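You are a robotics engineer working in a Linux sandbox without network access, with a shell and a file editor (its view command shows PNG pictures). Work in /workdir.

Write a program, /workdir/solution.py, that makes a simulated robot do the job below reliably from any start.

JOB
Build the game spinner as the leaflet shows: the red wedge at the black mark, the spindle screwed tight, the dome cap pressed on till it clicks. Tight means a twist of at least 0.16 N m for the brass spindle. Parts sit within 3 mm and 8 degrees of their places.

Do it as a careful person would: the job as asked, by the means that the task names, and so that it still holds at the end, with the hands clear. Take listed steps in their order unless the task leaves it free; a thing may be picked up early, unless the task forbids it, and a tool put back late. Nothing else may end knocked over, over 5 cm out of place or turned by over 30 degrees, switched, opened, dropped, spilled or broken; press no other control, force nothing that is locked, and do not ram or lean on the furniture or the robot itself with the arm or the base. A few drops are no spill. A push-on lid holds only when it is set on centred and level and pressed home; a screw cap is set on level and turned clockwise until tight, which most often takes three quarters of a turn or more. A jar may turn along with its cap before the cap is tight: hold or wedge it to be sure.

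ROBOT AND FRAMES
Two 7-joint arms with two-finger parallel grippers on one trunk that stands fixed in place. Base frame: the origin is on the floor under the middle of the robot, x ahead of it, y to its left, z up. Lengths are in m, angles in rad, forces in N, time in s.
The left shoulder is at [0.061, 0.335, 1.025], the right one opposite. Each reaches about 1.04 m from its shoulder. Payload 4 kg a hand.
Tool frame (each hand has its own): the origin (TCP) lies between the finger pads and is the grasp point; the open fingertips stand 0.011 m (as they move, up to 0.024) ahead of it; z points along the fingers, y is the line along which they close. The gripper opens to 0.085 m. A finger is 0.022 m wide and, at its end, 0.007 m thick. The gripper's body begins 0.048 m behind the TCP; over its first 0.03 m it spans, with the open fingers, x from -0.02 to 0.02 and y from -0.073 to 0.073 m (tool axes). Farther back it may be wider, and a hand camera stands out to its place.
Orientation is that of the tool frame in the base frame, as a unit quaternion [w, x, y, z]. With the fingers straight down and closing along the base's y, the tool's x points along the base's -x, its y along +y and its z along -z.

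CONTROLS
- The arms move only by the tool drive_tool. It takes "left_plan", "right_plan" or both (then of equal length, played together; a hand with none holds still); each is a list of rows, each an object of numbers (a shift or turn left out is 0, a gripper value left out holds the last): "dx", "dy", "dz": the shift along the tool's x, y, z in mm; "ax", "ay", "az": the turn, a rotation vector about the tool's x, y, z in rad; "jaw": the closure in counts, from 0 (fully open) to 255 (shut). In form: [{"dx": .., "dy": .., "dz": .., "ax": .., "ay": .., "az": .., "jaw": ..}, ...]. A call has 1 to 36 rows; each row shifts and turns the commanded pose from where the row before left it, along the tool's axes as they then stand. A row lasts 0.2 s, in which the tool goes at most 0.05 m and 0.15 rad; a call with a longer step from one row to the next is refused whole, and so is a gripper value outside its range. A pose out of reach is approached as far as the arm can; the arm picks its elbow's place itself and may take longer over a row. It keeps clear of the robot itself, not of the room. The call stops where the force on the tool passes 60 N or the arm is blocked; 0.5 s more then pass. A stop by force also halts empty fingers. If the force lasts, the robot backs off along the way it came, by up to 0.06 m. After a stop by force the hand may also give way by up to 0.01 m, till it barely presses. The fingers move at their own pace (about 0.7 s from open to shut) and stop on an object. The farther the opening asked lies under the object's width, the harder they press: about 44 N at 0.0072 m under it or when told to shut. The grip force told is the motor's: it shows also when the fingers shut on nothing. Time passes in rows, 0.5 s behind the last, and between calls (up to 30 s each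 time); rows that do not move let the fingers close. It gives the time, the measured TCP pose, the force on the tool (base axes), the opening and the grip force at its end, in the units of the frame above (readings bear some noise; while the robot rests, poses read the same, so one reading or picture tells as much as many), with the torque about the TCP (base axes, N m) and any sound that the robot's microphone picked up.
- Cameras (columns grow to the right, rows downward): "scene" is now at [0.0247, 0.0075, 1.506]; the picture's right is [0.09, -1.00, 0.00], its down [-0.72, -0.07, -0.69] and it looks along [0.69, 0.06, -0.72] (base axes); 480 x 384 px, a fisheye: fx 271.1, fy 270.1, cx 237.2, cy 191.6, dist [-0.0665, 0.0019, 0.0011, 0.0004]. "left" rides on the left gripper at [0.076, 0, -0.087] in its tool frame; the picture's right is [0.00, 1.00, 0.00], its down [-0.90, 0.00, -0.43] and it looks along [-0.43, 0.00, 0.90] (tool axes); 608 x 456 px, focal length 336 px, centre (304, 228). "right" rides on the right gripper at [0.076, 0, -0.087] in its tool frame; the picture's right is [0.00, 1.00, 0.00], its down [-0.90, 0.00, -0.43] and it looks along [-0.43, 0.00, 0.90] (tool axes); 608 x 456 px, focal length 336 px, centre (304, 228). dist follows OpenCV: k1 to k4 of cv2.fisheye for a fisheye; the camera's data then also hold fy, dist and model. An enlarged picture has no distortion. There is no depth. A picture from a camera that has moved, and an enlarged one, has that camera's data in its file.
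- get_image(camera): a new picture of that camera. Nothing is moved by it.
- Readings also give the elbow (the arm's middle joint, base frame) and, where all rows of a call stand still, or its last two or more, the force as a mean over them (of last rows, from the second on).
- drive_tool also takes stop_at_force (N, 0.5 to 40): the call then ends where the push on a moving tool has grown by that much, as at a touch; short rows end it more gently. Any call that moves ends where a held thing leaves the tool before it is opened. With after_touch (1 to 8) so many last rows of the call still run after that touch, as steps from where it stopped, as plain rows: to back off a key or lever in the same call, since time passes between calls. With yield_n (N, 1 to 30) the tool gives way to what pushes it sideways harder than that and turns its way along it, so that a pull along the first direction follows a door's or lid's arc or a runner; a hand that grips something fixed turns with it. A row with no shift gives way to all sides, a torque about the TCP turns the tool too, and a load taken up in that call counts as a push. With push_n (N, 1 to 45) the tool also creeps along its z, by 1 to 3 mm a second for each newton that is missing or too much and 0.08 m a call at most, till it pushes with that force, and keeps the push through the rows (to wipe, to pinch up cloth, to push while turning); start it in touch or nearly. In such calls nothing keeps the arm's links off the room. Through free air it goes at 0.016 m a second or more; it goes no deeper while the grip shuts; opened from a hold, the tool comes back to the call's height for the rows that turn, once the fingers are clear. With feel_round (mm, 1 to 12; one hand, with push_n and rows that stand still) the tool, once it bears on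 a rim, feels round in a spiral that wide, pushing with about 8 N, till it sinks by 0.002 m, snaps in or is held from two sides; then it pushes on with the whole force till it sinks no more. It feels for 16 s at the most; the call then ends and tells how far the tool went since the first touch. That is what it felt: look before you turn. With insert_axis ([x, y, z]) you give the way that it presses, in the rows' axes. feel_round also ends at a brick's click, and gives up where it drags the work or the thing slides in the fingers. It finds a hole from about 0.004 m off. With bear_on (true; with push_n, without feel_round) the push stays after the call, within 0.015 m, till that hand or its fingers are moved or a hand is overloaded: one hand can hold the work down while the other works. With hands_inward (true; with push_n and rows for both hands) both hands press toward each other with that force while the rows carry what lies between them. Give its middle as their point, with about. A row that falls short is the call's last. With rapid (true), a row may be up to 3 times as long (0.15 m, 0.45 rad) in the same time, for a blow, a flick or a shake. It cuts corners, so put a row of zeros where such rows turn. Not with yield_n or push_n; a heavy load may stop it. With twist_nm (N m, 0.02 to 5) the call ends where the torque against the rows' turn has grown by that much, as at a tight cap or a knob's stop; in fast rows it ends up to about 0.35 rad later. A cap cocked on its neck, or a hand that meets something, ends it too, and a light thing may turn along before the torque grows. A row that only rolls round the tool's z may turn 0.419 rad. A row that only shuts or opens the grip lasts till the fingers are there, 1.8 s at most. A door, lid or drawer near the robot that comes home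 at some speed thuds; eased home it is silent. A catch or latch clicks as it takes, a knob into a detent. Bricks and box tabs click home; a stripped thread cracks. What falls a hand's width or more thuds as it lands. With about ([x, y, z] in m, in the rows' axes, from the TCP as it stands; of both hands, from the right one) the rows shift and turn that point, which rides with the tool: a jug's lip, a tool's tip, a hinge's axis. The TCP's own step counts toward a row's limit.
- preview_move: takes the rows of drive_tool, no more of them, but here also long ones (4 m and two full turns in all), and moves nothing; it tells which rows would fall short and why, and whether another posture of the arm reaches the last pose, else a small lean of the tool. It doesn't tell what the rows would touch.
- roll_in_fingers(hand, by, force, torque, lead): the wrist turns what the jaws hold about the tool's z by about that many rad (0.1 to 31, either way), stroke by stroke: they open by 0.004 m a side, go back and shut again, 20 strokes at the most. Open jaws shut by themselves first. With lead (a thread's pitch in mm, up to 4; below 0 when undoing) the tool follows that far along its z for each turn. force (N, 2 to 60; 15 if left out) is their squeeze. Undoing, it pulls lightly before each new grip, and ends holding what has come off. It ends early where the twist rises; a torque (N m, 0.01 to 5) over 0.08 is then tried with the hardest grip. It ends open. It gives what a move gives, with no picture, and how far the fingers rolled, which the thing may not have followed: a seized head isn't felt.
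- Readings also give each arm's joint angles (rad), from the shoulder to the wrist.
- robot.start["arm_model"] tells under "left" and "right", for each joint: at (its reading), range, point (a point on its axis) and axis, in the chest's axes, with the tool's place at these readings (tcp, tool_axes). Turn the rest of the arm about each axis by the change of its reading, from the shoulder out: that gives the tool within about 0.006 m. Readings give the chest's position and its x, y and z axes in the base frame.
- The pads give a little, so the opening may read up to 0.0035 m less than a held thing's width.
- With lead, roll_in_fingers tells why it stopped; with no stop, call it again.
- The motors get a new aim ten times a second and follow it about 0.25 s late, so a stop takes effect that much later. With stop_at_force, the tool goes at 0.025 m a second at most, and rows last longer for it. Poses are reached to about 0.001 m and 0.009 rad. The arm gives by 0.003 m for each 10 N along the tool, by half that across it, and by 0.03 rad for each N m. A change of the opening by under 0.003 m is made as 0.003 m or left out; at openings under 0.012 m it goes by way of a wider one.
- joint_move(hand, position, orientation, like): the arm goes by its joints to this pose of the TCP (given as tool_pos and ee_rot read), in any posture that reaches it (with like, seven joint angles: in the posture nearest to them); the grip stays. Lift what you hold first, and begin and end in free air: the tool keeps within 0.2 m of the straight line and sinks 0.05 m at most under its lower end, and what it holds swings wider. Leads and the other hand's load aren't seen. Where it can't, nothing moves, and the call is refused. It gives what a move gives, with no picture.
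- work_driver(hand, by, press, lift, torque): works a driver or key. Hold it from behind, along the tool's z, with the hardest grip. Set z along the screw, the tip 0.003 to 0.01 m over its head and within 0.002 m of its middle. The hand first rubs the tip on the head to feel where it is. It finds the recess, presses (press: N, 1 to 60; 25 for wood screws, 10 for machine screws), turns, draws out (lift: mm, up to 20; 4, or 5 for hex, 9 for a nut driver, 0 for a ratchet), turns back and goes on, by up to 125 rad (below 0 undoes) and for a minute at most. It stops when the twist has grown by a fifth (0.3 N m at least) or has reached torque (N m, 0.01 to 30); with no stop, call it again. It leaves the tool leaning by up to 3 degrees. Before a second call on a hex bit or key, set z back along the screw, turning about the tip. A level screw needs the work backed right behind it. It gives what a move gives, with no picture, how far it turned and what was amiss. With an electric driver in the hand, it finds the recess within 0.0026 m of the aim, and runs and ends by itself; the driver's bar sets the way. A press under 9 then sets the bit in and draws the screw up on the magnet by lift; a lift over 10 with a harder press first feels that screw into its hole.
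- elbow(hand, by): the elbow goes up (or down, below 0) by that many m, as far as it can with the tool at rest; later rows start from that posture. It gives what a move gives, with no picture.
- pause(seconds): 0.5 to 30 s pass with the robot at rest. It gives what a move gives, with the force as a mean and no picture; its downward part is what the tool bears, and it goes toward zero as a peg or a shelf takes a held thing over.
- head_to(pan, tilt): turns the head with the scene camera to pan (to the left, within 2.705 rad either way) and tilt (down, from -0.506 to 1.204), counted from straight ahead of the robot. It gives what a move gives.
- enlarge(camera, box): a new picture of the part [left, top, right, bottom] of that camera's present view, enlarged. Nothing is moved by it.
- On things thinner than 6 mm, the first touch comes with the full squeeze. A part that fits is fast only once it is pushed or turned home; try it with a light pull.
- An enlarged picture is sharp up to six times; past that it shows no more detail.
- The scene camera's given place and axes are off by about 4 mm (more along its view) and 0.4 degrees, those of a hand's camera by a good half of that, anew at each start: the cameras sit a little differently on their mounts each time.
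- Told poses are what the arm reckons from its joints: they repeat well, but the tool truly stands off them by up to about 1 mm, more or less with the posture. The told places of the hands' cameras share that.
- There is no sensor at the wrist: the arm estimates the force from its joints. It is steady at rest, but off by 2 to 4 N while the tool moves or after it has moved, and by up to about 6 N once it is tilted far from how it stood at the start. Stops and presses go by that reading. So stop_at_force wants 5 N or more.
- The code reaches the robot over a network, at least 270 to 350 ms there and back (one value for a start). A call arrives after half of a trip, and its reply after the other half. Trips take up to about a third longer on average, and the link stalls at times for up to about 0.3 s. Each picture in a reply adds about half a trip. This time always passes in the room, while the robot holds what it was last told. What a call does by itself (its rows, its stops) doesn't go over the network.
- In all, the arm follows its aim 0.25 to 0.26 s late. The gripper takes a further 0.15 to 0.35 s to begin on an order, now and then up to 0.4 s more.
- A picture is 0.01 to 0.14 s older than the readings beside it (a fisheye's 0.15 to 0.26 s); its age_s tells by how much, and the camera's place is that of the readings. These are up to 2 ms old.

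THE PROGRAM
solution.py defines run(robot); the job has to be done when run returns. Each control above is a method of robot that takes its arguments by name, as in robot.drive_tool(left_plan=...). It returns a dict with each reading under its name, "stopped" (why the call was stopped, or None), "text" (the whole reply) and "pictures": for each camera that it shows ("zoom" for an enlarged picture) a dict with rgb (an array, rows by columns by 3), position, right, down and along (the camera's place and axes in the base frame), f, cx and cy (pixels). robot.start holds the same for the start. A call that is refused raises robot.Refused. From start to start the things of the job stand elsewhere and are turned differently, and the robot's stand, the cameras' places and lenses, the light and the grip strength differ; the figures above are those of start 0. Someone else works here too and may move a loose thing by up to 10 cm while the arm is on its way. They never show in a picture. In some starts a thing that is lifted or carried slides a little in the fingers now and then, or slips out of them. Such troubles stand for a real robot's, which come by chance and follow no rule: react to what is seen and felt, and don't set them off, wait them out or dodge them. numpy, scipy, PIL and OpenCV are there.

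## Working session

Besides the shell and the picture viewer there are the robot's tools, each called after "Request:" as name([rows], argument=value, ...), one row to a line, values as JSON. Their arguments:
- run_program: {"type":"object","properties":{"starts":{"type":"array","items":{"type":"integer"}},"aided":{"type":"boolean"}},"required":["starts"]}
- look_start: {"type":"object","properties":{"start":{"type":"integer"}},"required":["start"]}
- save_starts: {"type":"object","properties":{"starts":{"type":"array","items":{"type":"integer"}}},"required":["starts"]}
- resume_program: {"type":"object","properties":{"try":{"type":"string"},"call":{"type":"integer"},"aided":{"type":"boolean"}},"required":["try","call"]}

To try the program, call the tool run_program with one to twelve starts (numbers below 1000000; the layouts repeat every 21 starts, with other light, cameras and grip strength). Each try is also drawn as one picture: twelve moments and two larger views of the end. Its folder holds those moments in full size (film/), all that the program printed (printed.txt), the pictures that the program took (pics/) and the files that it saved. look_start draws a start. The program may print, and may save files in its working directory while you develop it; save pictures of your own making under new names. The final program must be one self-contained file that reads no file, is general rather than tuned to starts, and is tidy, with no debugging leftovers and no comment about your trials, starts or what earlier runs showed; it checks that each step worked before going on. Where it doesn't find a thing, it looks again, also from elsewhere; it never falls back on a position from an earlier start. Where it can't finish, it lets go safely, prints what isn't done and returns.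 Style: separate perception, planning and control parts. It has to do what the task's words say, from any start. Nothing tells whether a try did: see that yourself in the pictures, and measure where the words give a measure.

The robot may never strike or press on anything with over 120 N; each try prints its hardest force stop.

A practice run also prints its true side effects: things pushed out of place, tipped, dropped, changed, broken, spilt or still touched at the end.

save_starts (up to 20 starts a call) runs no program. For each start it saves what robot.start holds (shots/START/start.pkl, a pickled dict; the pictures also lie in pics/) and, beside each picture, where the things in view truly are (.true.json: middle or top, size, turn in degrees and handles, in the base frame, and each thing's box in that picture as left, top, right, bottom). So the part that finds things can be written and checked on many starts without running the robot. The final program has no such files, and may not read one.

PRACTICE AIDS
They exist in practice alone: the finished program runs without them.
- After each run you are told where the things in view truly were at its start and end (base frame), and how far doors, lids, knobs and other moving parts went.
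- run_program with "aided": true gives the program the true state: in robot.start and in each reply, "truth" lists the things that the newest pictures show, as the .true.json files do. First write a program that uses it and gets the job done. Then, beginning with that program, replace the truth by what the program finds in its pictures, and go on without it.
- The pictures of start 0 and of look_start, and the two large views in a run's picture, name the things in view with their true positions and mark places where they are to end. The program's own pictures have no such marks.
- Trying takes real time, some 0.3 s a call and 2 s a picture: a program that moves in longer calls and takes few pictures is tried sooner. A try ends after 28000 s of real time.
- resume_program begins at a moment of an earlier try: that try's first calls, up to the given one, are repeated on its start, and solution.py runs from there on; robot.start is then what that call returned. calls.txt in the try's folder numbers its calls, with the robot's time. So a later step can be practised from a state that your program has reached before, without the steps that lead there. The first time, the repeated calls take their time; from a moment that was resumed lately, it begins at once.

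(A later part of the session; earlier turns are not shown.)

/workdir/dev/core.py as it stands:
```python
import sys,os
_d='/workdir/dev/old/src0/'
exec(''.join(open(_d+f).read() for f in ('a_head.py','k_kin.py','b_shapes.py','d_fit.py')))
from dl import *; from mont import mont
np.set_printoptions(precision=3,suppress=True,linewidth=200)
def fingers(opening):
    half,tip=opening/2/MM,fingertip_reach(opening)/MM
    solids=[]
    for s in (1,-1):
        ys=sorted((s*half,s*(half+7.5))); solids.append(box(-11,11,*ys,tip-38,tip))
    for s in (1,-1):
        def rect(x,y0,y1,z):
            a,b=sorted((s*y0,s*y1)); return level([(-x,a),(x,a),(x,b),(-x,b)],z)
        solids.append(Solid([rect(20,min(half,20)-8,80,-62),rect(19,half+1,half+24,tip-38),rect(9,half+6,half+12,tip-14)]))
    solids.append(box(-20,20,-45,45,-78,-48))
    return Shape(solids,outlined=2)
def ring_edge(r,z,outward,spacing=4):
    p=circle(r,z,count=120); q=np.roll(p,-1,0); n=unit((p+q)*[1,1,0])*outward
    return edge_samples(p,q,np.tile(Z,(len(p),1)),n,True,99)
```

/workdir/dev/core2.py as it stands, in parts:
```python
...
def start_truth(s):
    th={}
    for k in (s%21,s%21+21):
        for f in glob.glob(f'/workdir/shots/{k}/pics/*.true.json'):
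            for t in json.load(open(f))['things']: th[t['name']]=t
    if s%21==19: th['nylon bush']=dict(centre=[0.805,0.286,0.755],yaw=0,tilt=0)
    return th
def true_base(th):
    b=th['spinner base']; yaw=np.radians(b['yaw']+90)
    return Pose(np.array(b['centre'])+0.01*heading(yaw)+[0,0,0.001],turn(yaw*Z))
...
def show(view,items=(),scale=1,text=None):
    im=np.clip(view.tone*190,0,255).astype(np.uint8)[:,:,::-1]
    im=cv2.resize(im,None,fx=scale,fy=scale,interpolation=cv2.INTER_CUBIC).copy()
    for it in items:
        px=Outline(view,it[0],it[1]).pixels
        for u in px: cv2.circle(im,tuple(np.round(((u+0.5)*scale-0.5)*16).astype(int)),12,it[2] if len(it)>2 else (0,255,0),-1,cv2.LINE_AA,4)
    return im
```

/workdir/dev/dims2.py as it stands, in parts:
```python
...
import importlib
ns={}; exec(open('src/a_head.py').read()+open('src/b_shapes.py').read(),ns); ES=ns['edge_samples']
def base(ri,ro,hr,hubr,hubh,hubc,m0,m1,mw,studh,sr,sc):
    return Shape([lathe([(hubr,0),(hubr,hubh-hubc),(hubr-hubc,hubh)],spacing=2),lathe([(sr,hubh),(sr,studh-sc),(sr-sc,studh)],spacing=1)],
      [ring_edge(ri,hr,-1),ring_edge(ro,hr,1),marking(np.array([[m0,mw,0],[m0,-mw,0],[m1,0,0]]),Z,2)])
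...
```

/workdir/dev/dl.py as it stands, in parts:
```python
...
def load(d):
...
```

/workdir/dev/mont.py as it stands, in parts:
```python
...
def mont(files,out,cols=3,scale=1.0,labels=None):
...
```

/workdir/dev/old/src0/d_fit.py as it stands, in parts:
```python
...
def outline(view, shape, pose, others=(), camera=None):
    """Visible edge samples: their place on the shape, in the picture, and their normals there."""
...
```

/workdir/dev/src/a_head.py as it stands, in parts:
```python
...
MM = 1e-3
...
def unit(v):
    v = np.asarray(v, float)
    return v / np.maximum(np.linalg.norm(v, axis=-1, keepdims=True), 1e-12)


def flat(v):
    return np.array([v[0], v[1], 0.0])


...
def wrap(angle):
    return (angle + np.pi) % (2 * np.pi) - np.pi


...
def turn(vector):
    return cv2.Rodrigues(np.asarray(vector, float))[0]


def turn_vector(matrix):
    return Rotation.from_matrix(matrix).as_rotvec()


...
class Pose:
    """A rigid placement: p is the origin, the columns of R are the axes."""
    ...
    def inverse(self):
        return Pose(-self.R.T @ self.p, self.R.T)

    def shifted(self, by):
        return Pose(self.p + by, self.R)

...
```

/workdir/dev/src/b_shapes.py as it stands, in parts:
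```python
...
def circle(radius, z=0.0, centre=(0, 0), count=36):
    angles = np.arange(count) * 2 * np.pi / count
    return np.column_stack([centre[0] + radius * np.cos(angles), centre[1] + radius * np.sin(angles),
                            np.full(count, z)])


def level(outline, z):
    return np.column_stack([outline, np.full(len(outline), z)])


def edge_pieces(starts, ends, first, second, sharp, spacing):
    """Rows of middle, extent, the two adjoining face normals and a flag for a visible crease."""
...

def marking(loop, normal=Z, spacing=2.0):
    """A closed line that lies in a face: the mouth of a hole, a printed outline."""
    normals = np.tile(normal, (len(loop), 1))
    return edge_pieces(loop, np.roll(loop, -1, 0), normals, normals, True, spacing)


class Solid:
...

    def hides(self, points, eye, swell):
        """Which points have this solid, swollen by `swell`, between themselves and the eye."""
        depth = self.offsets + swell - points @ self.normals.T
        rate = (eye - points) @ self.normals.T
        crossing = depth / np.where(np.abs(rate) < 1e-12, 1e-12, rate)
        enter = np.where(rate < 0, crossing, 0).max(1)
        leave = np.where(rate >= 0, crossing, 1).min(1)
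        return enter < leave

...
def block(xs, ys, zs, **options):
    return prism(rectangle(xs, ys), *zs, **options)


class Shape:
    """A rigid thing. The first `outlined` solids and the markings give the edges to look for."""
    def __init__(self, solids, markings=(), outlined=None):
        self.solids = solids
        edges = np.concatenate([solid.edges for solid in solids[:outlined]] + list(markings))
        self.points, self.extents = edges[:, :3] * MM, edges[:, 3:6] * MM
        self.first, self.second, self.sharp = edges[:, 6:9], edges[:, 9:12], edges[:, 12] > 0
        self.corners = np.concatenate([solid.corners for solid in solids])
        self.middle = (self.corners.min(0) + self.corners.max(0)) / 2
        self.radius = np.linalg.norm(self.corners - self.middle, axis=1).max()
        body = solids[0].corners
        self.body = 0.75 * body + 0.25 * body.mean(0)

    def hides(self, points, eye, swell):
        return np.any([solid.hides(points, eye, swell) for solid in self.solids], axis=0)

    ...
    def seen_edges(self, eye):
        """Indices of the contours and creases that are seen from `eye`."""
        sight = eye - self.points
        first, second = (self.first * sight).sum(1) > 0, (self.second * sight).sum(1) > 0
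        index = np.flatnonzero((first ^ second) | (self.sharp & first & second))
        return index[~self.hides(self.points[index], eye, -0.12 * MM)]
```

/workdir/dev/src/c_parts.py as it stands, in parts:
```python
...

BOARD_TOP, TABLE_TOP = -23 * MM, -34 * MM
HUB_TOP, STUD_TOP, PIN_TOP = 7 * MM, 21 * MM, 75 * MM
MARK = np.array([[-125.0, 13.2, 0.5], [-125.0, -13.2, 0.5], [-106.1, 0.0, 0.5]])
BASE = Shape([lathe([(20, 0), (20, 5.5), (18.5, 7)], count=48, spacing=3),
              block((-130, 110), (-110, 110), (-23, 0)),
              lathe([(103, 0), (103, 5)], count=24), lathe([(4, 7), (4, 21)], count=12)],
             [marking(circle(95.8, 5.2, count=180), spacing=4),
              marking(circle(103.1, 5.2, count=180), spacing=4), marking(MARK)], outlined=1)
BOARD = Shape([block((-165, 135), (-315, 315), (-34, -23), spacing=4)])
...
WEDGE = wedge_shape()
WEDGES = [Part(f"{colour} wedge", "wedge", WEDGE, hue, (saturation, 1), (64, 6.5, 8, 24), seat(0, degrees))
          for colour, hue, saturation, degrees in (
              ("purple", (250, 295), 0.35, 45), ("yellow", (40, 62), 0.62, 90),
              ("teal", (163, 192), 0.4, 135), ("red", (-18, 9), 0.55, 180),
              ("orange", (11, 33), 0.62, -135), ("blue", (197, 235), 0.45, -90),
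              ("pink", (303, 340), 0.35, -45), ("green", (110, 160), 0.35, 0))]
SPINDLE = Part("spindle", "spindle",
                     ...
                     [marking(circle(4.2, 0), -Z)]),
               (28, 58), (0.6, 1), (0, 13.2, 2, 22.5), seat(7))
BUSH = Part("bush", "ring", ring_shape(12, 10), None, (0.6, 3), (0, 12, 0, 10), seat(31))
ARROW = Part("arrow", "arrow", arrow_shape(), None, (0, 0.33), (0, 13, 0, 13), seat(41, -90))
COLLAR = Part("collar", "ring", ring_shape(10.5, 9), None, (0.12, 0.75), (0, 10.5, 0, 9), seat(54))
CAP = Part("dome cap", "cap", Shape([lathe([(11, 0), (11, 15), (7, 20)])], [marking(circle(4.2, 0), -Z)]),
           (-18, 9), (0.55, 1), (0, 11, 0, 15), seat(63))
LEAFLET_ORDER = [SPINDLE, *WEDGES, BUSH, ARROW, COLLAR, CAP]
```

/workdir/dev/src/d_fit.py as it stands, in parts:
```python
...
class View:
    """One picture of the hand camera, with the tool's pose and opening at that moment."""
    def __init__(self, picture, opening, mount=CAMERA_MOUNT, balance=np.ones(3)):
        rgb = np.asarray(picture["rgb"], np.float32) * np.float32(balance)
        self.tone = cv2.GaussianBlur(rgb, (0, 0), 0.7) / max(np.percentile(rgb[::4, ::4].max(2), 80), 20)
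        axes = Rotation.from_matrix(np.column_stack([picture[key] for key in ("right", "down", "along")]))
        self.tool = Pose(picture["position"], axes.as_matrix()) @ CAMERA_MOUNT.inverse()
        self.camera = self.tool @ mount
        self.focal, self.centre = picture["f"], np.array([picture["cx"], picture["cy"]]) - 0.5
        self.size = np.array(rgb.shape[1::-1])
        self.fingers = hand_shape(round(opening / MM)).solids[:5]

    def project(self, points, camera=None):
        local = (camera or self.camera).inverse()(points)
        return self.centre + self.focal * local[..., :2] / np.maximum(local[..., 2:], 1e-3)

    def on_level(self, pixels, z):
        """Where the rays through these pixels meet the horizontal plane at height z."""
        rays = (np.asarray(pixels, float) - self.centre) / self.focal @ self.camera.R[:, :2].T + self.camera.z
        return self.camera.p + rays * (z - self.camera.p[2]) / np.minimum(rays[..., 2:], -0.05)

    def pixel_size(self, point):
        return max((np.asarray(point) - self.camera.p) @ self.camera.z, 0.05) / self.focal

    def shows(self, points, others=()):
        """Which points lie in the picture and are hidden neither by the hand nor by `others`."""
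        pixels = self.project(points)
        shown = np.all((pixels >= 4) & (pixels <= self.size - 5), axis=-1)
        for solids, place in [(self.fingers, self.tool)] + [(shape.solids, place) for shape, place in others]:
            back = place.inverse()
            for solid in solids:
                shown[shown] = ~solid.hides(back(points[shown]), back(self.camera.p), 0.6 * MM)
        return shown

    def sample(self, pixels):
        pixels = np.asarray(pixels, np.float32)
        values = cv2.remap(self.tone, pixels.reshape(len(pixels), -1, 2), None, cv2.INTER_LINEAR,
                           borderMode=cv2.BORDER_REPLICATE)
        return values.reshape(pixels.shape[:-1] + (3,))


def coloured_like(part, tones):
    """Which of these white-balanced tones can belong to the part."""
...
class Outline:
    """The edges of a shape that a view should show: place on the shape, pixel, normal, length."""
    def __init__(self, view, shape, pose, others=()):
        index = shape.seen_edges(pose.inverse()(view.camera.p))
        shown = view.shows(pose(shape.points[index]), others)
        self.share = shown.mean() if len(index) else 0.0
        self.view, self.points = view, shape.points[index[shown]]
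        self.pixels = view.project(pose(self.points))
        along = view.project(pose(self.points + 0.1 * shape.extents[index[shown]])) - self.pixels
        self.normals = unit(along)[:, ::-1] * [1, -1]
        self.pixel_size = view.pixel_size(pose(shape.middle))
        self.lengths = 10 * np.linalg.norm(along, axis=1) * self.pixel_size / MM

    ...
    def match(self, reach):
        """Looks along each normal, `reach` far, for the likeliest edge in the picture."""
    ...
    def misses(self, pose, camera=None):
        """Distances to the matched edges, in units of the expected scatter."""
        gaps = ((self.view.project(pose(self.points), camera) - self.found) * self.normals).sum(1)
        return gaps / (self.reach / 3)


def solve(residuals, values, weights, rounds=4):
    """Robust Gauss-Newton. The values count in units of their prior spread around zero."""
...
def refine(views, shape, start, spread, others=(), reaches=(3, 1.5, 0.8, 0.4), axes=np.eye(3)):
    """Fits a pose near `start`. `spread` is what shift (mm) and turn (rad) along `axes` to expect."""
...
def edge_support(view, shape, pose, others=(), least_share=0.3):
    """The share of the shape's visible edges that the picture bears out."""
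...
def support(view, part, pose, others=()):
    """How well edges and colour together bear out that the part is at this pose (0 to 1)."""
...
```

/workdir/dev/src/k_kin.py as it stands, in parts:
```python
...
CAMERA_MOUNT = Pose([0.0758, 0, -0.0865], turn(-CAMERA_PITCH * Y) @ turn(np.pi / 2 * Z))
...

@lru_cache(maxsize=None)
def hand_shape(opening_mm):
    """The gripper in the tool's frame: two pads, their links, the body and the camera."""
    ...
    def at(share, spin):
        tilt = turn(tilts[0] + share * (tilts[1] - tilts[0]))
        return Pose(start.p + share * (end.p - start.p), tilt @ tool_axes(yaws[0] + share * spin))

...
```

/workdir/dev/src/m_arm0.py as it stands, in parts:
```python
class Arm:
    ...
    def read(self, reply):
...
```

```bash
cd /workdir/dev; cat dims_f.py; sed -n 1,200p dims_base.py; cat exp_dims.py
```

```text
from core import *
def pad(hw,yi,yo,tip,back):
    out=[]
    for s in (1,-1):
        segs=[([hw,s*yi,tip],[hw,s*yo,tip],8),([hw,s*yo,tip],[hw,s*yo,tip-8],6),([hw,s*yi,tip],[-hw,s*yi,tip],10),([-hw,s*yi,tip],[-hw,s*yi,back+4],16)]
        for a,b,n in segs:
            a,b=np.array(a,float),np.array(b,float); t=np.linspace(0.15,0.85,n)[:,None]
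            out.append(np.column_stack([(a+t*(b-a))*MM,np.tile(unit(b-a),(n,1))]))
    return np.concatenate(out)
d0=np.array([11,42.6,49.4,9.3,-28.]); names='hw yi yo tip back'.split()
bs=Shape([lathe([(20.04,0),(20.04,5.5),(18.5,7)],spacing=99)],[ring_edge(95.8,5,-1),ring_edge(103.2,5,1),marking(np.array([[-125.2,13,.4],[-125.2,-13,.4],[-106.6,0,.4]]),Z,2)])
F=fingers(0.0853); S=[]
for d in ['007_start%d'%s for s in (0,7,12,16,19,20)]:
    log,pics=load('../runs/'+d); b=pics[2]['truth']['spinner base']; yaw=np.radians(b['yaw']+90)
    S.append((Pose(np.array(b['centre'])+0.01*heading(yaw)+[0,0,0.001],turn(yaw*Z)),[View(p['pic'],0.0853) for p in pics[1:]]))
def un(x,k):
    u=x[5+10*k:][:10]; return CAMERA_MOUNT@Pose(u[:3]*MM,turn(u[3:6]*1e-3)),Pose(S[k][0].p+u[6:9]*MM,turn(u[9]*1e-2*Z)@S[k][0].R)
x0=np.concatenate([d0,np.zeros(10*len(S))]); x=x0.copy()
for zs in (0.05,3):
  sig=np.concatenate([[0.02,1,1,1,0.01] if zs<1 else [1e-3]*5]+[[2,2,2,4,4,4,2,2,zs,1]]*len(S))
  if zs>1: x0[:5]=x[:5]
  for reach in (9,6,4,3,2,2):
    ob=[];of=[]
    for k,(_,V) in enumerate(S):
        m,pose=un(x,k); E=pad(*x[:5])
        for v in V:
            P,px,n,_=outline(v,bs,pose,[(F,v.tool)],v.tool@m)
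            if len(P)>5: o,st=find_edges(v,px,n,reach); ob.append((k,v,P,px+o[:,None]*n,n,np.sqrt(np.minimum(st/0.06,1))))
            px=v.project(E[:,:3],m); n=unit(v.project(E[:,:3]+1e-4*E[:,3:],m)-px)[:,::-1]*[1,-1]
            o,st=find_edges(v,px,n,reach); of.append((k,v,px+o[:,None]*n,n,np.sqrt(np.minimum(st/0.3,1))))
    def res(x):
        U=[un(x,k) for k in range(len(S))]; E=pad(*x[:5])
        return np.concatenate([w*((v.project(U[k][1](P),v.tool@U[k][0])-q)*n).sum(1) for k,v,P,q,n,w in ob]+[w*((v.project(E[:,:3],U[k][0])-q)*n).sum(1) for k,v,q,n,w in of])
    x=x0+sig*solve(lambda y:res(x0+y*sig),(x-x0)/sig,1.0,reach/3,3)
  print(dict(zip(names,x[:5].round(2).tolist()))); print(x[5:].reshape(-1,10).round(2))
  r=res(x)[-len(of)*80:].reshape(len(S),-1,80); print(np.median(r,1)[:,[3,10,18,26,38,43,50,58,66,78]].round(2))
from core import *
from scipy.optimize import least_squares
names='ri ro hr hubr hubh hubc m0 m1 mw studh'.split()
d0=np.array([97,104,8,19.5,8,1.2,-127,-109,13,24.])
def base_shape(d):
    ri,ro,hr,hubr,hubh,hubc,m0,m1,mw,studh=d
    return Shape([lathe([(hubr,0),(hubr,hubh-hubc),(hubr-hubc,hubh)],spacing=99),lathe([(4,hubh),(4,studh-1.2),(2.8,studh)],spacing=99)],
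      [ring_edge(ri,hr,-1),ring_edge(ro,hr,1),marking(np.concatenate([np.linspace(a,b,9)[:-1] for a,b in (([m0,mw,0],[m0,-mw,0]),([m0,-mw,0],[m1,0,0]),([m1,0,0],[m0,mw,0]))]),Z,99)])
starts=[0,7,12,16,19,20]
V={};c0={}
for s in starts:
    log,pics=load('../runs/007_start%d'%s)
    b=pics[2]['truth']['spinner base']; yaw=np.radians(b['yaw']+90)
    c0[s]=(np.array(b['centre'])+0.01*heading(yaw)-[0,0,0.002],yaw)
    V[s]=[View(p['pic'],0.0853) for p in pics[1:]]
F=fingers(0.0853)
NP=12
def unpack(x,k,s):
    u=x[len(d0)+k*NP:][:NP]
    mount=CAMERA_MOUNT@Pose(u[:3]*MM,turn(u[3:6]*1e-3))
    pose=Pose(c0[s][0]+u[6:9]*MM,turn((c0[s][1]+u[9]*1e-3)*Z))
    return mount,pose,1+u[10]*1e-3,u[11]*1e-3
def proj(v,cam,fs,k1,P):
    l=cam.inverse()(P); n=l[:,:2]/l[:,2:]
    return v.centre+v.focal*fs*n*(1+k1*(n**2).sum(1,keepdims=True))
x=np.concatenate([d0,np.zeros(NP*len(starts))])
for reach in (8,6,4,3,2,2):
    sh=base_shape(x[:len(d0)]); obs=[]
    for k,s in enumerate(starts):
        mount,pose,fs,k1=unpack(x,k,s)
        for v in V[s]:
            cam=v.tool@mount
            idx,_=sh.seen_edges(pose.inverse()(cam.p)); P=pose(sh.points[idx])
            b=v.tool.inverse(); keep=~F.hides(b(P),b(cam.p),1.5*MM)
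            px=proj(v,cam,fs,k1,P); al=unit(proj(v,cam,fs,k1,P+1e-4*sh.tangents[idx]@pose.R.T)-px); n=al[:,::-1]*[1,-1]
            keep&=v.inside(px,5)
            if keep.sum()<5: continue
            o,st=find_edges(v,px[keep],n[keep],reach)
            obs.append((k,s,v,idx[keep],px[keep]+o[:,None]*n[keep],n[keep],np.sqrt(np.minimum(st/0.08,1))))
    cache={}
    def res(x):
        key=x[:len(d0)].tobytes()
        if key not in cache: cache[key]=base_shape(x[:len(d0)])
        sh=cache[key]; U=[unpack(x,k,s) for k,s in enumerate(starts)]; out=[]
        for k,s,v,idx,q,n,w in obs:
            mount,pose,fs,k1=U[k]
            out.append(w*((proj(v,v.tool@mount,fs,k1,pose(sh.points[idx]))-q)*n).sum(1))
        out.append((x[:len(d0)]-d0)*(0.3 if reach>4 else 0.03)); out.append(x[len(d0):]*np.tile([.05]*10+[.02,.02],len(starts)))
        return np.concatenate(out)
    r=least_squares(res,x,loss='cauchy',f_scale=reach/5,max_nfev=8,diff_step=None); x=r.x
    print(reach,np.median(np.abs(r.fun)),dict(zip(names,x[:len(d0)].round(2).tolist())))
print(x[len(d0):].reshape(-1,NP).round(2))
ims=[]
for k,s,v,idx,q,n,w in obs[:6]:
    mount,pose,fs,k1=unpack(x,k,s)
    ims.append(draw(v,[(proj(v,v.tool@mount,fs,k1,pose(sh.points[idx])),(0,0,255)),(outline(v,F,v.tool,camera=v.tool@mount)[1],(0,255,0))],1.5))
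mont(ims[1:5],'m.png',2)
def camera_pose(point, dist, yaw, pitch):
    R = tool_axes(yaw, pitch - CAMERA_PITCH)
    along = (Pose(R=R) @ CAMERA_MOUNT).z
    return Pose(np.array(point) - dist * along - R @ CAMERA_MOUNT.p, R)
def run(robot):
    L = Arm(robot, 'left'); Rr = Arm(robot, 'right')
    th = {t['name']: t for t in robot.start['truth']}
    b = th['spinner base']; yaw = np.radians(b['yaw'] + 90)
    hub = np.array(b['centre']) + 0.01 * heading(yaw)
    p = Rr.aim.p.copy(); goal = np.array([0.40, -0.30, 1.12])
    Rr.drive([Pose(p + (goal - p) * (i + 1) / 10, Rr.aim.R) for i in range(10)])
    def shot(tag, pose, ks):
        if ease_of_reach(pose) < 0: return
        r = L.travel(pose, 0.87)
        if r["stopped"] or np.linalg.norm(L.pose.p-pose.p)>0.003: print(tag, np.round((L.pose.p - pose.p) * 1000, 1), r['stopped'])
        for k in ks:
            robot.note(tag)
            robot.get_image(camera='left') if k == 1 else robot.enlarge(camera='left', box=[int(304-304/k), int(228-228/k), int(304+304/k), int(228+228/k)])
    for yw, pitch, d in [(-0.5, 0.9, 0.22), (-0.5, 0.45, 0.19), (-1.6, 0.44, 0.19), (-1.6, 0.9, 0.22), (-3.1, 0.25, 0.19), (-3.1, 0.6, 0.22), (-4.7, 0.44, 0.19), (-4.7, 0.9, 0.22), (-5.8, 0.42, 0.3), (-5.8, 0.6, 0.42)]:
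        shot('base', camera_pose(hub+[0,0,0.008], d, yw, pitch), (1, 4))
    for name, k in (('red game wedge', 2.5), ('spinner arrow', 1.5), ('brass spindle', 3), ('nylon bush', 6), ('top collar', 6), ('dome cap', 6)):
        c = np.array(th[name]['centre'])
        for yw, pitch in [(-0.5, 1.0), (-0.5, 0.35), (-2.0, 0.8), (-3.3, 0.2), (-3.3, 0.8), (-4.7, 0.45), (-4.7, 1.0)]:
            shot(name, camera_pose(c, 0.22 if pitch > 0.7 or 'spindle' in name else 0.19, yw, pitch), (k, 4) if 'arrow' in name else (k,))
    shot('fingers', Pose([0.4, 0.55, 0.9], tool_axes(-1.0)), (1,))
    for j in (0, 80, 160, 200):
        L.drive([L.aim], jaw=j); robot.note('fingers'); robot.enlarge(camera='left', box=[104, 156, 504, 456])
```

```bash
cd /workdir/dev; python3 - <<'EOF'
import re
s=open('src/b_shapes.py').read()
s=s.replace('''def marking(loop, normal=Z, spacing=2.0):
    """A closed line that lies in a face: the mouth of a hole, a printed outline."""
    normals = np.tile(normal, (len(loop), 1))
    return edge_pieces(loop, np.roll(loop, -1, 0), normals, normals, True, spacing)
''','''def marking(path, normal=Z, spacing=2.0, closed=True):
    """A line that is seen from the side of `normal`: the mouth of a hole, a printed outline."""
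    path = np.array([*path, path[0]] if closed else path, float)
    normals = np.tile(normal, (len(path) - 1, 1))
    return edge_pieces(path[:-1], path[1:], normals, normals, True, spacing)
''')
s=s.replace('''        self.middle = (self.corners.min(0) + self.corners.max(0)) / 2
''','''        self.low, self.high = self.corners.min(0), self.corners.max(0)
        self.middle = (self.low + self.high) / 2
''')
s=s.replace('''    def hides(self, points, eye, swell):
        return np.any([solid.hides(points, eye, swell) for solid in self.solids], axis=0)

    def clearance(self, points):
        return np.min([solid.clearance(points) for solid in self.solids], axis=0)
''','''    def hides(self, points, eye, swell):
        return np.any([solid.hides(points, eye, swell) for solid in self.solids], axis=0)

    def clearance(self, points, most):
        """How far the nearest of the points stays off the shape, up to `most`."""
        near = points[np.all((points > self.low - most) & (points < self.high + most), axis=1)]
        return min([most] + [solid.clearance(near).min() for solid in self.solids if len(near)])
''')
open('src/b_shapes.py','w').write(s)

s=open('src/k_kin.py').read()
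s=s.replace('''@lru_cache(maxsize=None)
def hand_shape''','''OPEN_FINGERTIPS = Shape([block((-11, 11), (-49.3, 49.3), (-22, 10.8))], [
    marking([(11, side * 49.3, 3), (11, side * 49.3, 10.8), (11, side * 42.85, 10.8), (-11, side * 42.85, 10.8),
             (-11, side * 42.85, -22)], X, 1.5, closed=False) for side in (1, -1)], outlined=0)
''' .replace('outlined=0)\n','outlined=0)\n\n\n@lru_cache(maxsize=None)\ndef hand_shape'))
s=s.replace('''Shape([block((-11, 11), (-49.3, 49.3), (-22, 10.8))], [''','''Shape([block((-11, 11), (-1, 1), (-50, -48))], [''')
open('src/k_kin.py','w').write(s)

s=open('src/d_fit.py').read()
s=s.replace('''        self.fingers = hand_shape(round(opening / MM)).solids[:5]
''','''        self.fingers = hand_shape(round(opening / MM)).solids[:5]
        self.clear = np.ones(rgb.shape[:2], np.float32)
        for solid in self.fingers:
            hull = cv2.convexHull(np.int32(self.project(self.tool(solid.corners)).clip(-1e4, 1e4)))
            cv2.fillConvexPoly(self.clear, hull, 0)
''')
s=s.replace('''    def on_level(self, pixels, z):
        """Where the rays through these pixels meet the horizontal plane at height z."""
        rays = (np.asarray(pixels, float) - self.centre) / self.focal @ self.camera.R[:, :2].T + self.camera.z
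        return self.camera.p + rays * (z - self.camera.p[2]) / np.minimum(rays[..., 2:], -0.05)
''','''    def cast(self, points, z):
        """Where the rays through these points meet the horizontal plane at height z."""
        rays = unit(points - self.camera.p)
        return self.camera.p + rays * (z - self.camera.p[2]) / np.minimum(rays[..., 2:], -0.05)

    def on_level(self, pixels, z):
        return self.cast(self.camera(np.insert((pixels - self.centre) / self.focal, 2, 1, axis=-1)), z)
''')
s=s.replace('''        for solids, place in [(self.fingers, self.tool)] + [(shape.solids, place) for shape, place in others]:
            back = place.inverse()
            for solid in solids:
                shown[shown] = ~solid.hides(back(points[shown]), back(self.camera.p), 0.6 * MM)
        return shown
''','''        for solids, place in [(self.fingers, self.tool)] + [(shape.solids, place) for shape, place in others]:
            local, eye = place.inverse()(points), place.inverse()(self.camera.p)
            for solid in solids:
                shown[shown] = ~solid.hides(local[shown], eye, 0.6 * MM)
        return shown
''')
s=s.replace('''        shown = view.shows(pose(shape.points[index]), others)
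''','''        shown = view.shows(pose(shape.points[index]), others) | (shape is OPEN_FINGERTIPS)
''')
open('src/d_fit.py','w').write(s)

s=open('src/c_parts.py').read()
s=s.replace('''(64, 6.5, 8, 24), seat(0, degrees))''','''(64, 7, 10, 26), seat(-1, degrees))''')
s=s.replace('''("purple", (250, 295), 0.35, 45), ("yellow", (40, 62), 0.62, 90),
              ("teal", (163, 192), 0.4, 135), ("red", (-18, 9), 0.55, 180),
              ("orange", (11, 33), 0.62, -135), ("blue", (197, 235), 0.45, -90),
              ("pink", (303, 340), 0.35, -45), ("green", (110, 160), 0.35, 0))]''','''("purple", (245, 295), 0.25, 45), ("yellow", (40, 65), 0.52, 90),
              ("teal", (163, 195), 0.3, 135), ("red", (-18, 10), 0.4, 180),
              ("orange", (11, 32), 0.52, -135), ("blue", (197, 240), 0.28, -90),
              ("pink", (300, 340), 0.25, -45), ("green", (105, 160), 0.28, 0))]''')
s=s.replace('(28, 58), (0.6, 1)','(25, 58), (0.5, 1)').replace('None, (0.6, 3)','None, (0.45, 3)').replace('None, (0, 0.33)','None, (0, 0.42)').replace('None, (0.12, 0.75)','None, (0.12, 0.88)').replace('(-18, 9), (0.55, 1), (0, 11, 0, 15), seat(63))','(-18, 10), (0.4, 1), (0, 11, 0, 15), seat(66))')
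open('src/c_parts.py','w').write(s)
EOF
cat > src/e_find.py <<'EOF'


# --------------------------------------------------------------------------------------
# Perception: what is known of the table, and the search for the base and the parts
# --------------------------------------------------------------------------------------

class Scene:
    """The base, the board under it, the parts fitted so far and the loose ones as last seen."""

    def __init__(self, base):
        self.base = self.board = base
        self.loose, self.fitted = {}, []

    def seat(self, part):
        return self.base @ part.seat

    def things(self, but=None):
        places = {**self.loose, **{part: self.seat(part) for part in self.fitted}}
        return [(part.shape, pose) for part, pose in places.items() if part is not but]

    def ground(self, point):
        for shape, pose, top in ((BASE, self.base, POCKET_FLOOR), (BOARD, self.board, BOARD_TOP)):
            local = pose.inverse()(point)
            if np.all((shape.low < local) & (local < shape.high), where=[True, True, False]):
                return pose.p[2] + top
        return self.board.p[2] + TABLE_TOP

    def resting(self, part, axes, point):
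        """The part, turned as `axes` say, with its middle over `point` and its lowest corner on the ground."""
        lowest = (part.shape.corners @ axes[2]).min()
        return Pose(flat(point - axes @ part.shape.middle) + (self.ground(point) - lowest) * Z, axes)

    def in_work_area(self, points):
        x, y, _ = self.board.inverse()(points).T
        return (-0.56 < x) & (x < BOARD.high[0] + 0.06) & (np.abs(y) < BOARD.high[1] + 0.12)


def chart(view, centre, count, cell, part=None):
    """The picture redrawn on the level through `centre`: its edge directions, and the part's colour."""
    steps = np.arange(-count, count + 1) * cell
    pixels = np.float32(view.project(centre + steps[None, :, None] * X + steps[:, None, None] * Y))
    smooth = cv2.GaussianBlur(view.tone, (0, 0), max(0.3, 0.4 * cell / view.pixel_size(centre)))
    tones = cv2.remap(smooth, pixels, None, cv2.INTER_LINEAR, borderMode=cv2.BORDER_REPLICATE)
    clear = cv2.remap(view.clear, pixels, None, cv2.INTER_LINEAR)
    gx, gy = (cv2.Sobel(tones, -1, *order, scale=1 / 8) for order in ((1, 0), (0, 1)))
    xx, xy, yy = (gx * gx).sum(2), (gx * gy).sum(2), (gy * gy).sum(2)
    edges = np.dstack([yy - xx, -2 * xy]) * (clear / (xx + yy + 0.018 ** 2))[..., None]
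    return cv2.GaussianBlur(edges, (0, 0), 1.0), clear * (coloured_like(part, tones) if part else 1)


def search(view, shape, poses, reach, part=None):
    """Slides each of the poses up to `reach` over the level. Gives (merit, pose), the best first."""
    centre = np.mean([pose(shape.middle) for pose in poses], axis=0)
    cell = np.clip(max(0.8 * view.pixel_size(centre), shape.radius / 40), 0.4 * MM, 2 * MM)
    span, slide = int(1.25 * shape.radius / cell) + 2, int(reach / cell)
    edges, colour = chart(view, centre, span + slide, cell, part)

    def response(layer, points, values):
        columns, rows, _ = np.clip(np.round((points - centre) / cell).astype(int) + span, 0, 2 * span).T
        template = np.zeros((2 * span + 1, 2 * span + 1) + layer.shape[2:], np.float32)
        np.add.at(template, (rows, columns), values)
        return cv2.matchTemplate(layer, template, cv2.TM_CCORR)

    hits = []
    for pose in poses:
        index = shape.seen_edges(pose.inverse()(view.camera.p))
        points, ahead = (view.cast(pose(shape.points[index] + k * shape.extents[index]), centre[2]) for k in (0, 1))
        along = (ahead - points) @ [1, 1j, 0]
        doubled = along ** 2 / (np.abs(along) + 1e-9) / np.abs(along).sum()
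        merit = response(edges, points, np.column_stack([doubled.real, doubled.imag]))
        if part:
            merit *= np.minimum(response(colour, view.cast(pose(shape.body), centre[2]), 1 / len(shape.body)), 0.7) / 0.7
        row, column = np.unravel_index(merit.argmax(), merit.shape)
        hits.append((merit.max(), pose.shifted([(column - slide) * cell, (row - slide) * cell, 0])))
    return sorted(hits, key=lambda hit: -hit[0])


@lru_cache(maxsize=None)
def ways_to_lie(kind):
    """Orientations in which a part of this kind can come to rest."""
    if kind in ("wedge", "arrow"):
        return [turn(yaw * Z) for yaw in np.radians(np.arange(0, 360, 6 if kind == "wedge" else 4))]
    tilts, step = {"ring": ((22, 45, 68, 90), 24), "cap": ((25, 50, 75, 90, 115, 145, 180), 26),
                   "spindle": ((70, 90, 105), 9)}[kind]
    return [np.eye(3)] + [turn(yaw * Z) @ turn(tilt * Y) for tilt in np.radians(tilts) for yaw in np.linspace(
        0, 2 * np.pi, max(1, round(360 * np.sin(tilt) / step)), endpoint=False)]


def search_part(view, scene, part, point, reach):
    return search(view, part.shape, [scene.resting(part, axes, point) for axes in ways_to_lie(part.kind)], reach, part)


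def sightings(view, scene, part, tile=0.08):
    """Places in a wide picture where the part may lie, the likeliest first."""
    like = cv2.erode(np.uint8(coloured_like(part, view.tone) * view.clear), np.ones((3, 3)))
    points = view.on_level(2.0 * np.argwhere(like[::2, ::2])[:, ::-1], scene.board.p[2] + BOARD_TOP)
    tiles, counts = np.unique(np.round(points[scene.in_work_area(points)] / tile), axis=0, return_counts=True)
    hits = [search_part(view, scene, part, centre, 0.55 * tile)[0] for centre in tile * tiles[counts > 2]]
    places = []
    for merit, pose in sorted(hits, key=lambda hit: -hit[0]):
        point = pose(part.shape.middle)
        if (merit > 0.2 and all(np.linalg.norm(point - other) > 0.012 for other in places)
                and view.shows(pose(part.shape.body), scene.things(part)).mean() > 0.3):
            places.append(point)
    return places


def fit_loose(views, scene, part, start):
    """Fits a pose near `start`; a part that stands flat on the ground is taken to do so exactly."""
    others = scene.things(part) + [(BASE, scene.base)]

    def rated(pose):
        return min(support(view, part, pose, others) for view in views), pose

    best = rated(refine(views, part.shape, start, (3, 3, 5, 0.2, 0.2, 0.1), others))
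    pose = best[1]
    if pose.tilt < 0.2 or (part.kind == "ring" and pose.tilt > np.pi - 0.2):
        point = views[-1].cast(pose(part.shape.middle), scene.ground(pose(part.shape.middle)) + part.shape.middle[2])
        level_pose = scene.resting(part, turn(pose.yaw * Z), point)
        merit, level_pose = rated(refine(views, part.shape, level_pose, (2, 2, 0.5, 0, 0, 0.05), others, (1.5, 0.8, 0.4)))
        if merit > best[0] - 0.06:
            return merit, level_pose
    return best


def recognise(view, scene, part, point, reach):
    """The best borne-out pose of the part within `reach` of the line of sight to `point`: (merit, pose)."""
    for _ in range(2):
        point = view.cast(point, scene.ground(point) + 8 * MM)
    hits = search_part(view, scene, part, point, reach)
    fits = [fit_loose([view], scene, part, pose) for merit, pose in hits[:4] if merit > max(0.15, 0.8 * hits[0][0])]
    return max(fits, key=lambda fit: fit[0] + 0.05 * (fit[1].tilt < 1e-3), default=(0.0, None))


def find_wheel(view, heights, near=None):
    """The wheel's middle at the best of these heights, anywhere in the picture or close to `near`."""
    hits = [search(view, BASE, [Pose(view.on_level(view.centre, z) if near is None else view.cast(near, z))],
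                   0.4 if near is None else 0.03)[0] for z in heights]
    merit, pose = max(hits, key=lambda hit: hit[0])
    return pose.p if merit > 0.25 else None


def find_mark(view, hub):
    """The base's pose, from the black mark beside the wheel; None where the mark is not seen."""
    yaws = np.radians(np.arange(360))
    spots = np.array([Pose(hub, turn(yaw * Z))(MM * (MARK + MARK.mean(0)) / 2) for yaw in yaws])
    shown = view.shows(spots.reshape(-1, 3)).reshape(-1, 3).all(1)
    darkness = np.where(shown, view.sample(view.project(spots)).max((1, 2)), 1)
    if darkness.min() > 0.35:
        return None
    return Pose(hub, turn(np.angle(np.exp(1j * yaws) @ (darkness < darkness.min() + 0.08)) * Z))


def white_balance(view, base):
    """Channel gains that make the base's white plate grey."""
    spots = base(circle(88, count=90) * MM)
    white = np.median(view.sample(view.project(spots[view.shows(spots)])), axis=0)
    return white.mean() / white


def calibrate(views, base):
    """The camera's true mount and the base's pose, from views of the base from several sides."""
    spread = np.array([2 * MM] * 3 + [0.004] * 3 + [10 * MM] * 3 + [0.05])

    def placed(values):
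        step = values * spread
        return CAMERA_MOUNT @ Pose(step[:3], turn(step[3:6])), Pose(base.p + step[6:9], turn(step[9] * Z) @ base.R)

    def residuals(values):
        mount, pose = placed(values)
        return np.concatenate([outline.misses(pose, outline.view.tool @ mount) for outline in wheels]
                              + [outline.misses(Pose(), mount) for outline in fingertips])

    wheels, fingertips, values = [], [], np.zeros(10)
    for view in views:
        hub = find_wheel(view, base.p[2] + np.array([-8, -4, 0, 4, 8]) * MM, base.p)
        if hub is not None:
            seen = refine([view], BASE, Pose(hub, base.R), (3, 3, 3, 0.004, 0.004, 0.03))
            wheels.append(Outline(view, BASE, seen).match(1 * MM))
    for slack in (20, 6, 2):
        weights = np.concatenate([outline.weights for outline in wheels]) / slack ** 2
        values = solve(lambda v: residuals(v) / slack, values, weights * slack ** 2)
    for reach in (2, 1.2, 0.8):
        mount, pose = placed(values)
        for view in views:
            view.camera = view.tool @ mount
        wheels = [Outline(view, BASE, pose).match(reach * MM) for view in views]
        fingertips = [Outline(view, OPEN_FINGERTIPS, view.tool).match(reach * MM) for view in views]
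        values = solve(residuals, values, np.concatenate([outline.weights for outline in wheels + fingertips]))
    return placed(values)
EOF
sed -i 's/^BOARD_TOP, TABLE_TOP = -23 \* MM, -34 \* MM/POCKET_FLOOR, BOARD_TOP, TABLE_TOP = -1 * MM, -23 * MM, -34 * MM/' src/c_parts.py
cat > t_base.py <<'EOF'
from core2 import *
import time,pickle
# start pictures
bad=0
for s in range(0,40):
    st=pickle.load(open(f'/workdir/shots/{s}/start.pkl','rb')); tb=true_base(start_truth(s))
    v=View(st['pictures']['left'],0.085); t=time.time()
    hits=[search(v,BASE,[Pose(v.on_level(v.centre,z))],0.4)[0] for z in np.arange(0.70,0.87,0.012)]
    m,p=max(hits,key=lambda h:h[0]); e=(p.p-tb.p)*1e3
    mk=find_mark(v,p.p)
    print(s,round(float(m),2),e.round(0),None if mk is None else round(np.degrees(wrap(mk.yaw-tb.yaw)),1),round(time.time()-t,1),end=' | ')
EOF
python3 t_base.py
```

```text
0 0.76 [-4. -4.  0.] -1.0 1.1 | 1 0.59 [-2. -0.  0.] -1.0 1.0 | 2 0.6 [ 0. -5.  0.] None 1.0 | 3 0.73 [-2. -3.  0.] -1.0 1.1 | 4 0.62 [ 1. -1.  0.] -0.5 1.0 | 5 0.55 [-2.  1.  0.] -1.0 1.1 | 6 0.58 [ 1. -2.  0.] 0.0 1.1 | 7 0.66 [-2. -2.  0.] -1.5 1.0 | 8 0.59 [4. 2. 0.] -90.5 1.0 | 9 0.69 [-0. -1.  0.] -1.0 1.1 | 10 0.57 [ 4. -6.  0.] None 1.1 | 11 0.73 [ 0. -1.  0.] 0.0 1.1 | 12 0.76 [2. 0. 0.] -84.8 1.0 | 13 0.55 [-3.  1. 12.] -1.5 1.1 | 14 0.42 [-8. 12. 12.] -85.1 1.1 | 15 0.56 [-8.  4. 12.] None 1.0 | 16 0.48 [-12.   6.  12.] -90.0 1.0 | 17 0.57 [-4. -0. 12.] -2.0 1.5 | 18 0.76 [ 2. -2.  0.] -1.0 1.5 | 19 0.58 [-1. -1.  0.] -1.0 1.6 | 20 0.54 [-13.  13.  12.] None 1.4 | 21 0.76 [ 6. -5.  0.] None 1.6 | 22 0.69 [-1. -0.  0.] -1.0 1.4 | 23 0.62 [-4. -2.  0.] -1.0 1.7 | 24 0.64 [ 1. -1.  0.] -1.5 1.6 | 25 0.69 [ 1. -3.  0.] -1.0 1.6 | 26 0.63 [ 0. -3.  0.] -1.0 1.5 | 27 0.53 [-11.  10.  12.] -89.5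 1.3 | 28 0.53 [-12.  -0.  12.] -3.0 1.5 | 29 0.72 [-3. -3.  0.] -0.5 1.6 | 30 0.6 [-2.  0.  0.] -1.5 1.5 | 31 0.59 [-1. -1.  0.] -1.0 1.5 | 32 0.68 [ 2. -2.  0.] 0.0 1.4 | 33 0.62 [-4.  1. 12.] -89.5 1.5 | 34 0.66 [-2. -1.  0.] -1.5 1.6 | 35 0.47 [-15.   7.  12.] -87.5 1.5 | 36 0.56 [-9.  9. 12.] -74.6 1.6 | 37 0.7 [-0. -4.  0.] -0.5 1.3 | 38 0.72 [ 4. -3.  0.] -80.8 1.3 | 39 0.76 [-2. -3.  0.] -0.5 1.3 | 
```

```bash
cd /workdir/dev; python3 - <<'EOF'
s=open('src/e_find.py').read()
a=s.index('def find_mark'); b=s.index('def white_balance')
s=s[:a]+'''def find_mark(view, hub):
    """The base's pose, from the black mark on the white plate; None where the mark is not seen."""
    probes = np.concatenate([(MARK + MARK.mean(0)) / 2, [(-114, 14, 0), (-114, -14, 0), (-122, 20, 0), (-122, -20, 0)]])
    yaws = np.radians(np.arange(360))
    spots = np.array([Pose(hub, turn(yaw * Z))(probes * MM) for yaw in yaws])
    brightness = view.sample(view.project(spots)).max(2)
    shown = view.shows(spots.reshape(-1, 3)).reshape(len(yaws), -1).all(1)
    contrast = shown * (brightness[:, 3:].min(1) - brightness[:, :3].mean(1))
    if contrast.max() < 0.25:
        return None
    return Pose(hub, turn(np.angle(np.exp(1j * yaws) @ (contrast > 0.8 * contrast.max())) * Z))


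'''+s[b:]
s=s.replace('''        weights = np.concatenate([outline.weights for outline in wheels]) / slack ** 2
        values = solve(lambda v: residuals(v) / slack, values, weights * slack ** 2)
''','''        values = solve(lambda v: residuals(v) / slack, values, np.concatenate([outline.weights for outline in wheels]))
''')
open('src/e_find.py','w').write(s)
EOF
cat > t_cal.py <<'EOF'
from core2 import *
import time,pickle
out={}
for s in (0,7,12,16,19,20):
    log,pics=load('../runs/007_start%d'%s); tb=true_base(start_truth(s)); t=time.time()
    hub=find_wheel(View(log[0][3]['pictures']['left'],0.085),np.arange(0.70,0.87,0.012))
    V=[View(p['pic'],0.0853) for p in pics if p['tag'].startswith('cal')]
    hub=find_wheel(V[0],hub[2]+np.arange(-16,17,4)*MM,hub)
    print([None if m is None else round(np.degrees(wrap(m.yaw-tb.yaw)),1) for m in [find_mark(v,hub) for v in V]])
    base=find_mark(V[0],hub); bal=white_balance(V[0],base)
    mount,base=calibrate(V,base)
    d=CAMERA_MOUNT.inverse()@mount
    print(s,d.p*1e3,turn_vector(d.R)*1e3,(base.p-tb.p)*1e3,np.degrees(base.yaw-tb.yaw).round(2),bal,round(time.time()-t,1))
    print('  sup',[round(edge_support(v,BASE,base),2) for v in V],[round(edge_support(v,OPEN_FINGERTIPS,v.tool),2) for v in V[:1]])
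    print('  per view',[((refine([v],BASE,base,(3,3,0.5,0,0,0.02)).p-base.p)*1e3).round(2).tolist() for v in V])
    out[s]=(mount.p,mount.R,base.p,base.R,bal)
pickle.dump(out,open('cal007.pkl','wb'))
EOF
python3 t_cal.py
```

```text
[np.float64(0.5), np.float64(-1.0), np.float64(-1.5), np.float64(0.0), np.float64(0.0)]
0 [ 0.992  0.235 -2.17 ] [-4.505  3.477 -3.967] [-0.349  0.291 -1.168] 0.35 [0.993 0.986 1.022] 2.6
  sup [0.88, 0.91, 0.91, 0.96, 0.91] [0.77]
  per view [[-0.09, -0.08, -0.05], [-0.08, 0.02, 0.01], [0.04, -0.12, 0.05], [0.05, 0.0, -0.06], [0.02, 0.12, -0.03]]
[np.float64(0.0), None, None, None, np.float64(2.0)]
7 [-0.751  1.291  2.478] [-1.803 -0.915  0.589] [-0.432 -0.594  0.089] -0.74 [0.871 1.001 1.174] 2.1
  sup [0.93, 0.93, 0.95, 0.95, 0.94] [0.82]
  per view [[-0.15, -0.02, 0.03], [0.03, -0.03, -0.06], [0.05, -0.02, -0.2], [-0.07, 0.06, -0.08], [0.07, -0.02, 0.16]]
[np.float64(0.0), np.float64(0.5), np.float64(0.5), np.float64(0.0), np.float64(0.0)]
12 [ 0.425 -0.334 -0.558] [ 0.999 -3.988  0.481] [-0.236 -0.394 -0.04 ] -0.02 [1.012 0.982 1.007] 2.2
  sup [0.86, 0.92, 0.9, 0.95, 0.92] [0.83]
  per view [[-0.05, 0.08, 0.0], [-0.07, -0.09, -0.06], [0.06, 0.05, -0.02], [-0.11, 0.0, -0.02], [0.06, -0.01, 0.26]]
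[np.float64(0.0), np.float64(1.0), np.float64(1.5), np.float64(1.5), np.float64(0.0)]
16 [-1.519 -0.686  0.653] [-2.86  -1.488 -3.251] [0.272 0.311 0.072] 0.14 [0.989 0.991 1.021] 2.3
  sup [0.9, 0.87, 0.93, 0.93, 0.92] [0.85]
  per view [[-0.12, -0.08, -0.13], [0.09, -0.14, -0.1], [0.06, 0.03, 0.01], [0.06, 0.03, -0.01], [-0.03, 0.08, -0.15]]
[np.float64(0.0), np.float64(-0.5), np.float64(-1.5), np.float64(-1.0), np.float64(0.0)]
19 [ 1.424  1.024 -2.469] [ 2.902 -0.13   3.617] [-0.135 -0.412 -2.335] 0.23 [0.95  0.998 1.059] 2.1
  sup [0.9, 0.92, 0.92, 0.93, 0.9] [0.64]
  per view [[-0.03, -0.07, -0.16], [0.21, -0.06, -0.06], [0.02, 0.05, -0.11], [-0.04, 0.19, 0.11], [-0.08, -0.21, 0.16]]
[np.float64(-0.5), np.float64(0.5), np.float64(3.5), np.float64(2.5), np.float64(0.5)]
20 [-2.554  0.946 -1.34 ] [ 0.581 -4.183  1.104] [ 0.067  0.876 -0.481] -0.4 [1.087 0.982 0.942] 2.5
  sup [0.88, 0.91, 0.93, 0.95, 0.92] [0.83]
  per view [[-0.01, 0.01, -0.12], [0.03, -0.08, -0.02], [0.04, 0.07, 0.18], [-0.09, 0.07, -0.08], [0.02, -0.05, -0.0]]
```

```bash
cd /workdir/dev; cat > t_cal2.py <<'EOF'
from core2 import *
import pickle
C=pickle.load(open('cal007.pkl','rb')); ims=[]
for s,k in ((0,0),(19,0),(7,1),(7,2)):
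    log,pics=load('../runs/007_start%d'%s); c=C[s]
    V=[View(p['pic'],0.0853,Pose(c[0],c[1]),c[4]) for p in pics if p['tag'].startswith('cal')]
    v=V[k]; im=show(v,[(BASE,Pose(c[2],c[3])),(OPEN_FINGERTIPS,v.tool,(0,0,255))],2 if s!=7 else 1)
    ims.append(im[480:912,300:916] if s!=7 else im)
mont(ims,'m.png',2)
EOF
python3 t_cal2.py
```

```text
(no output)
```

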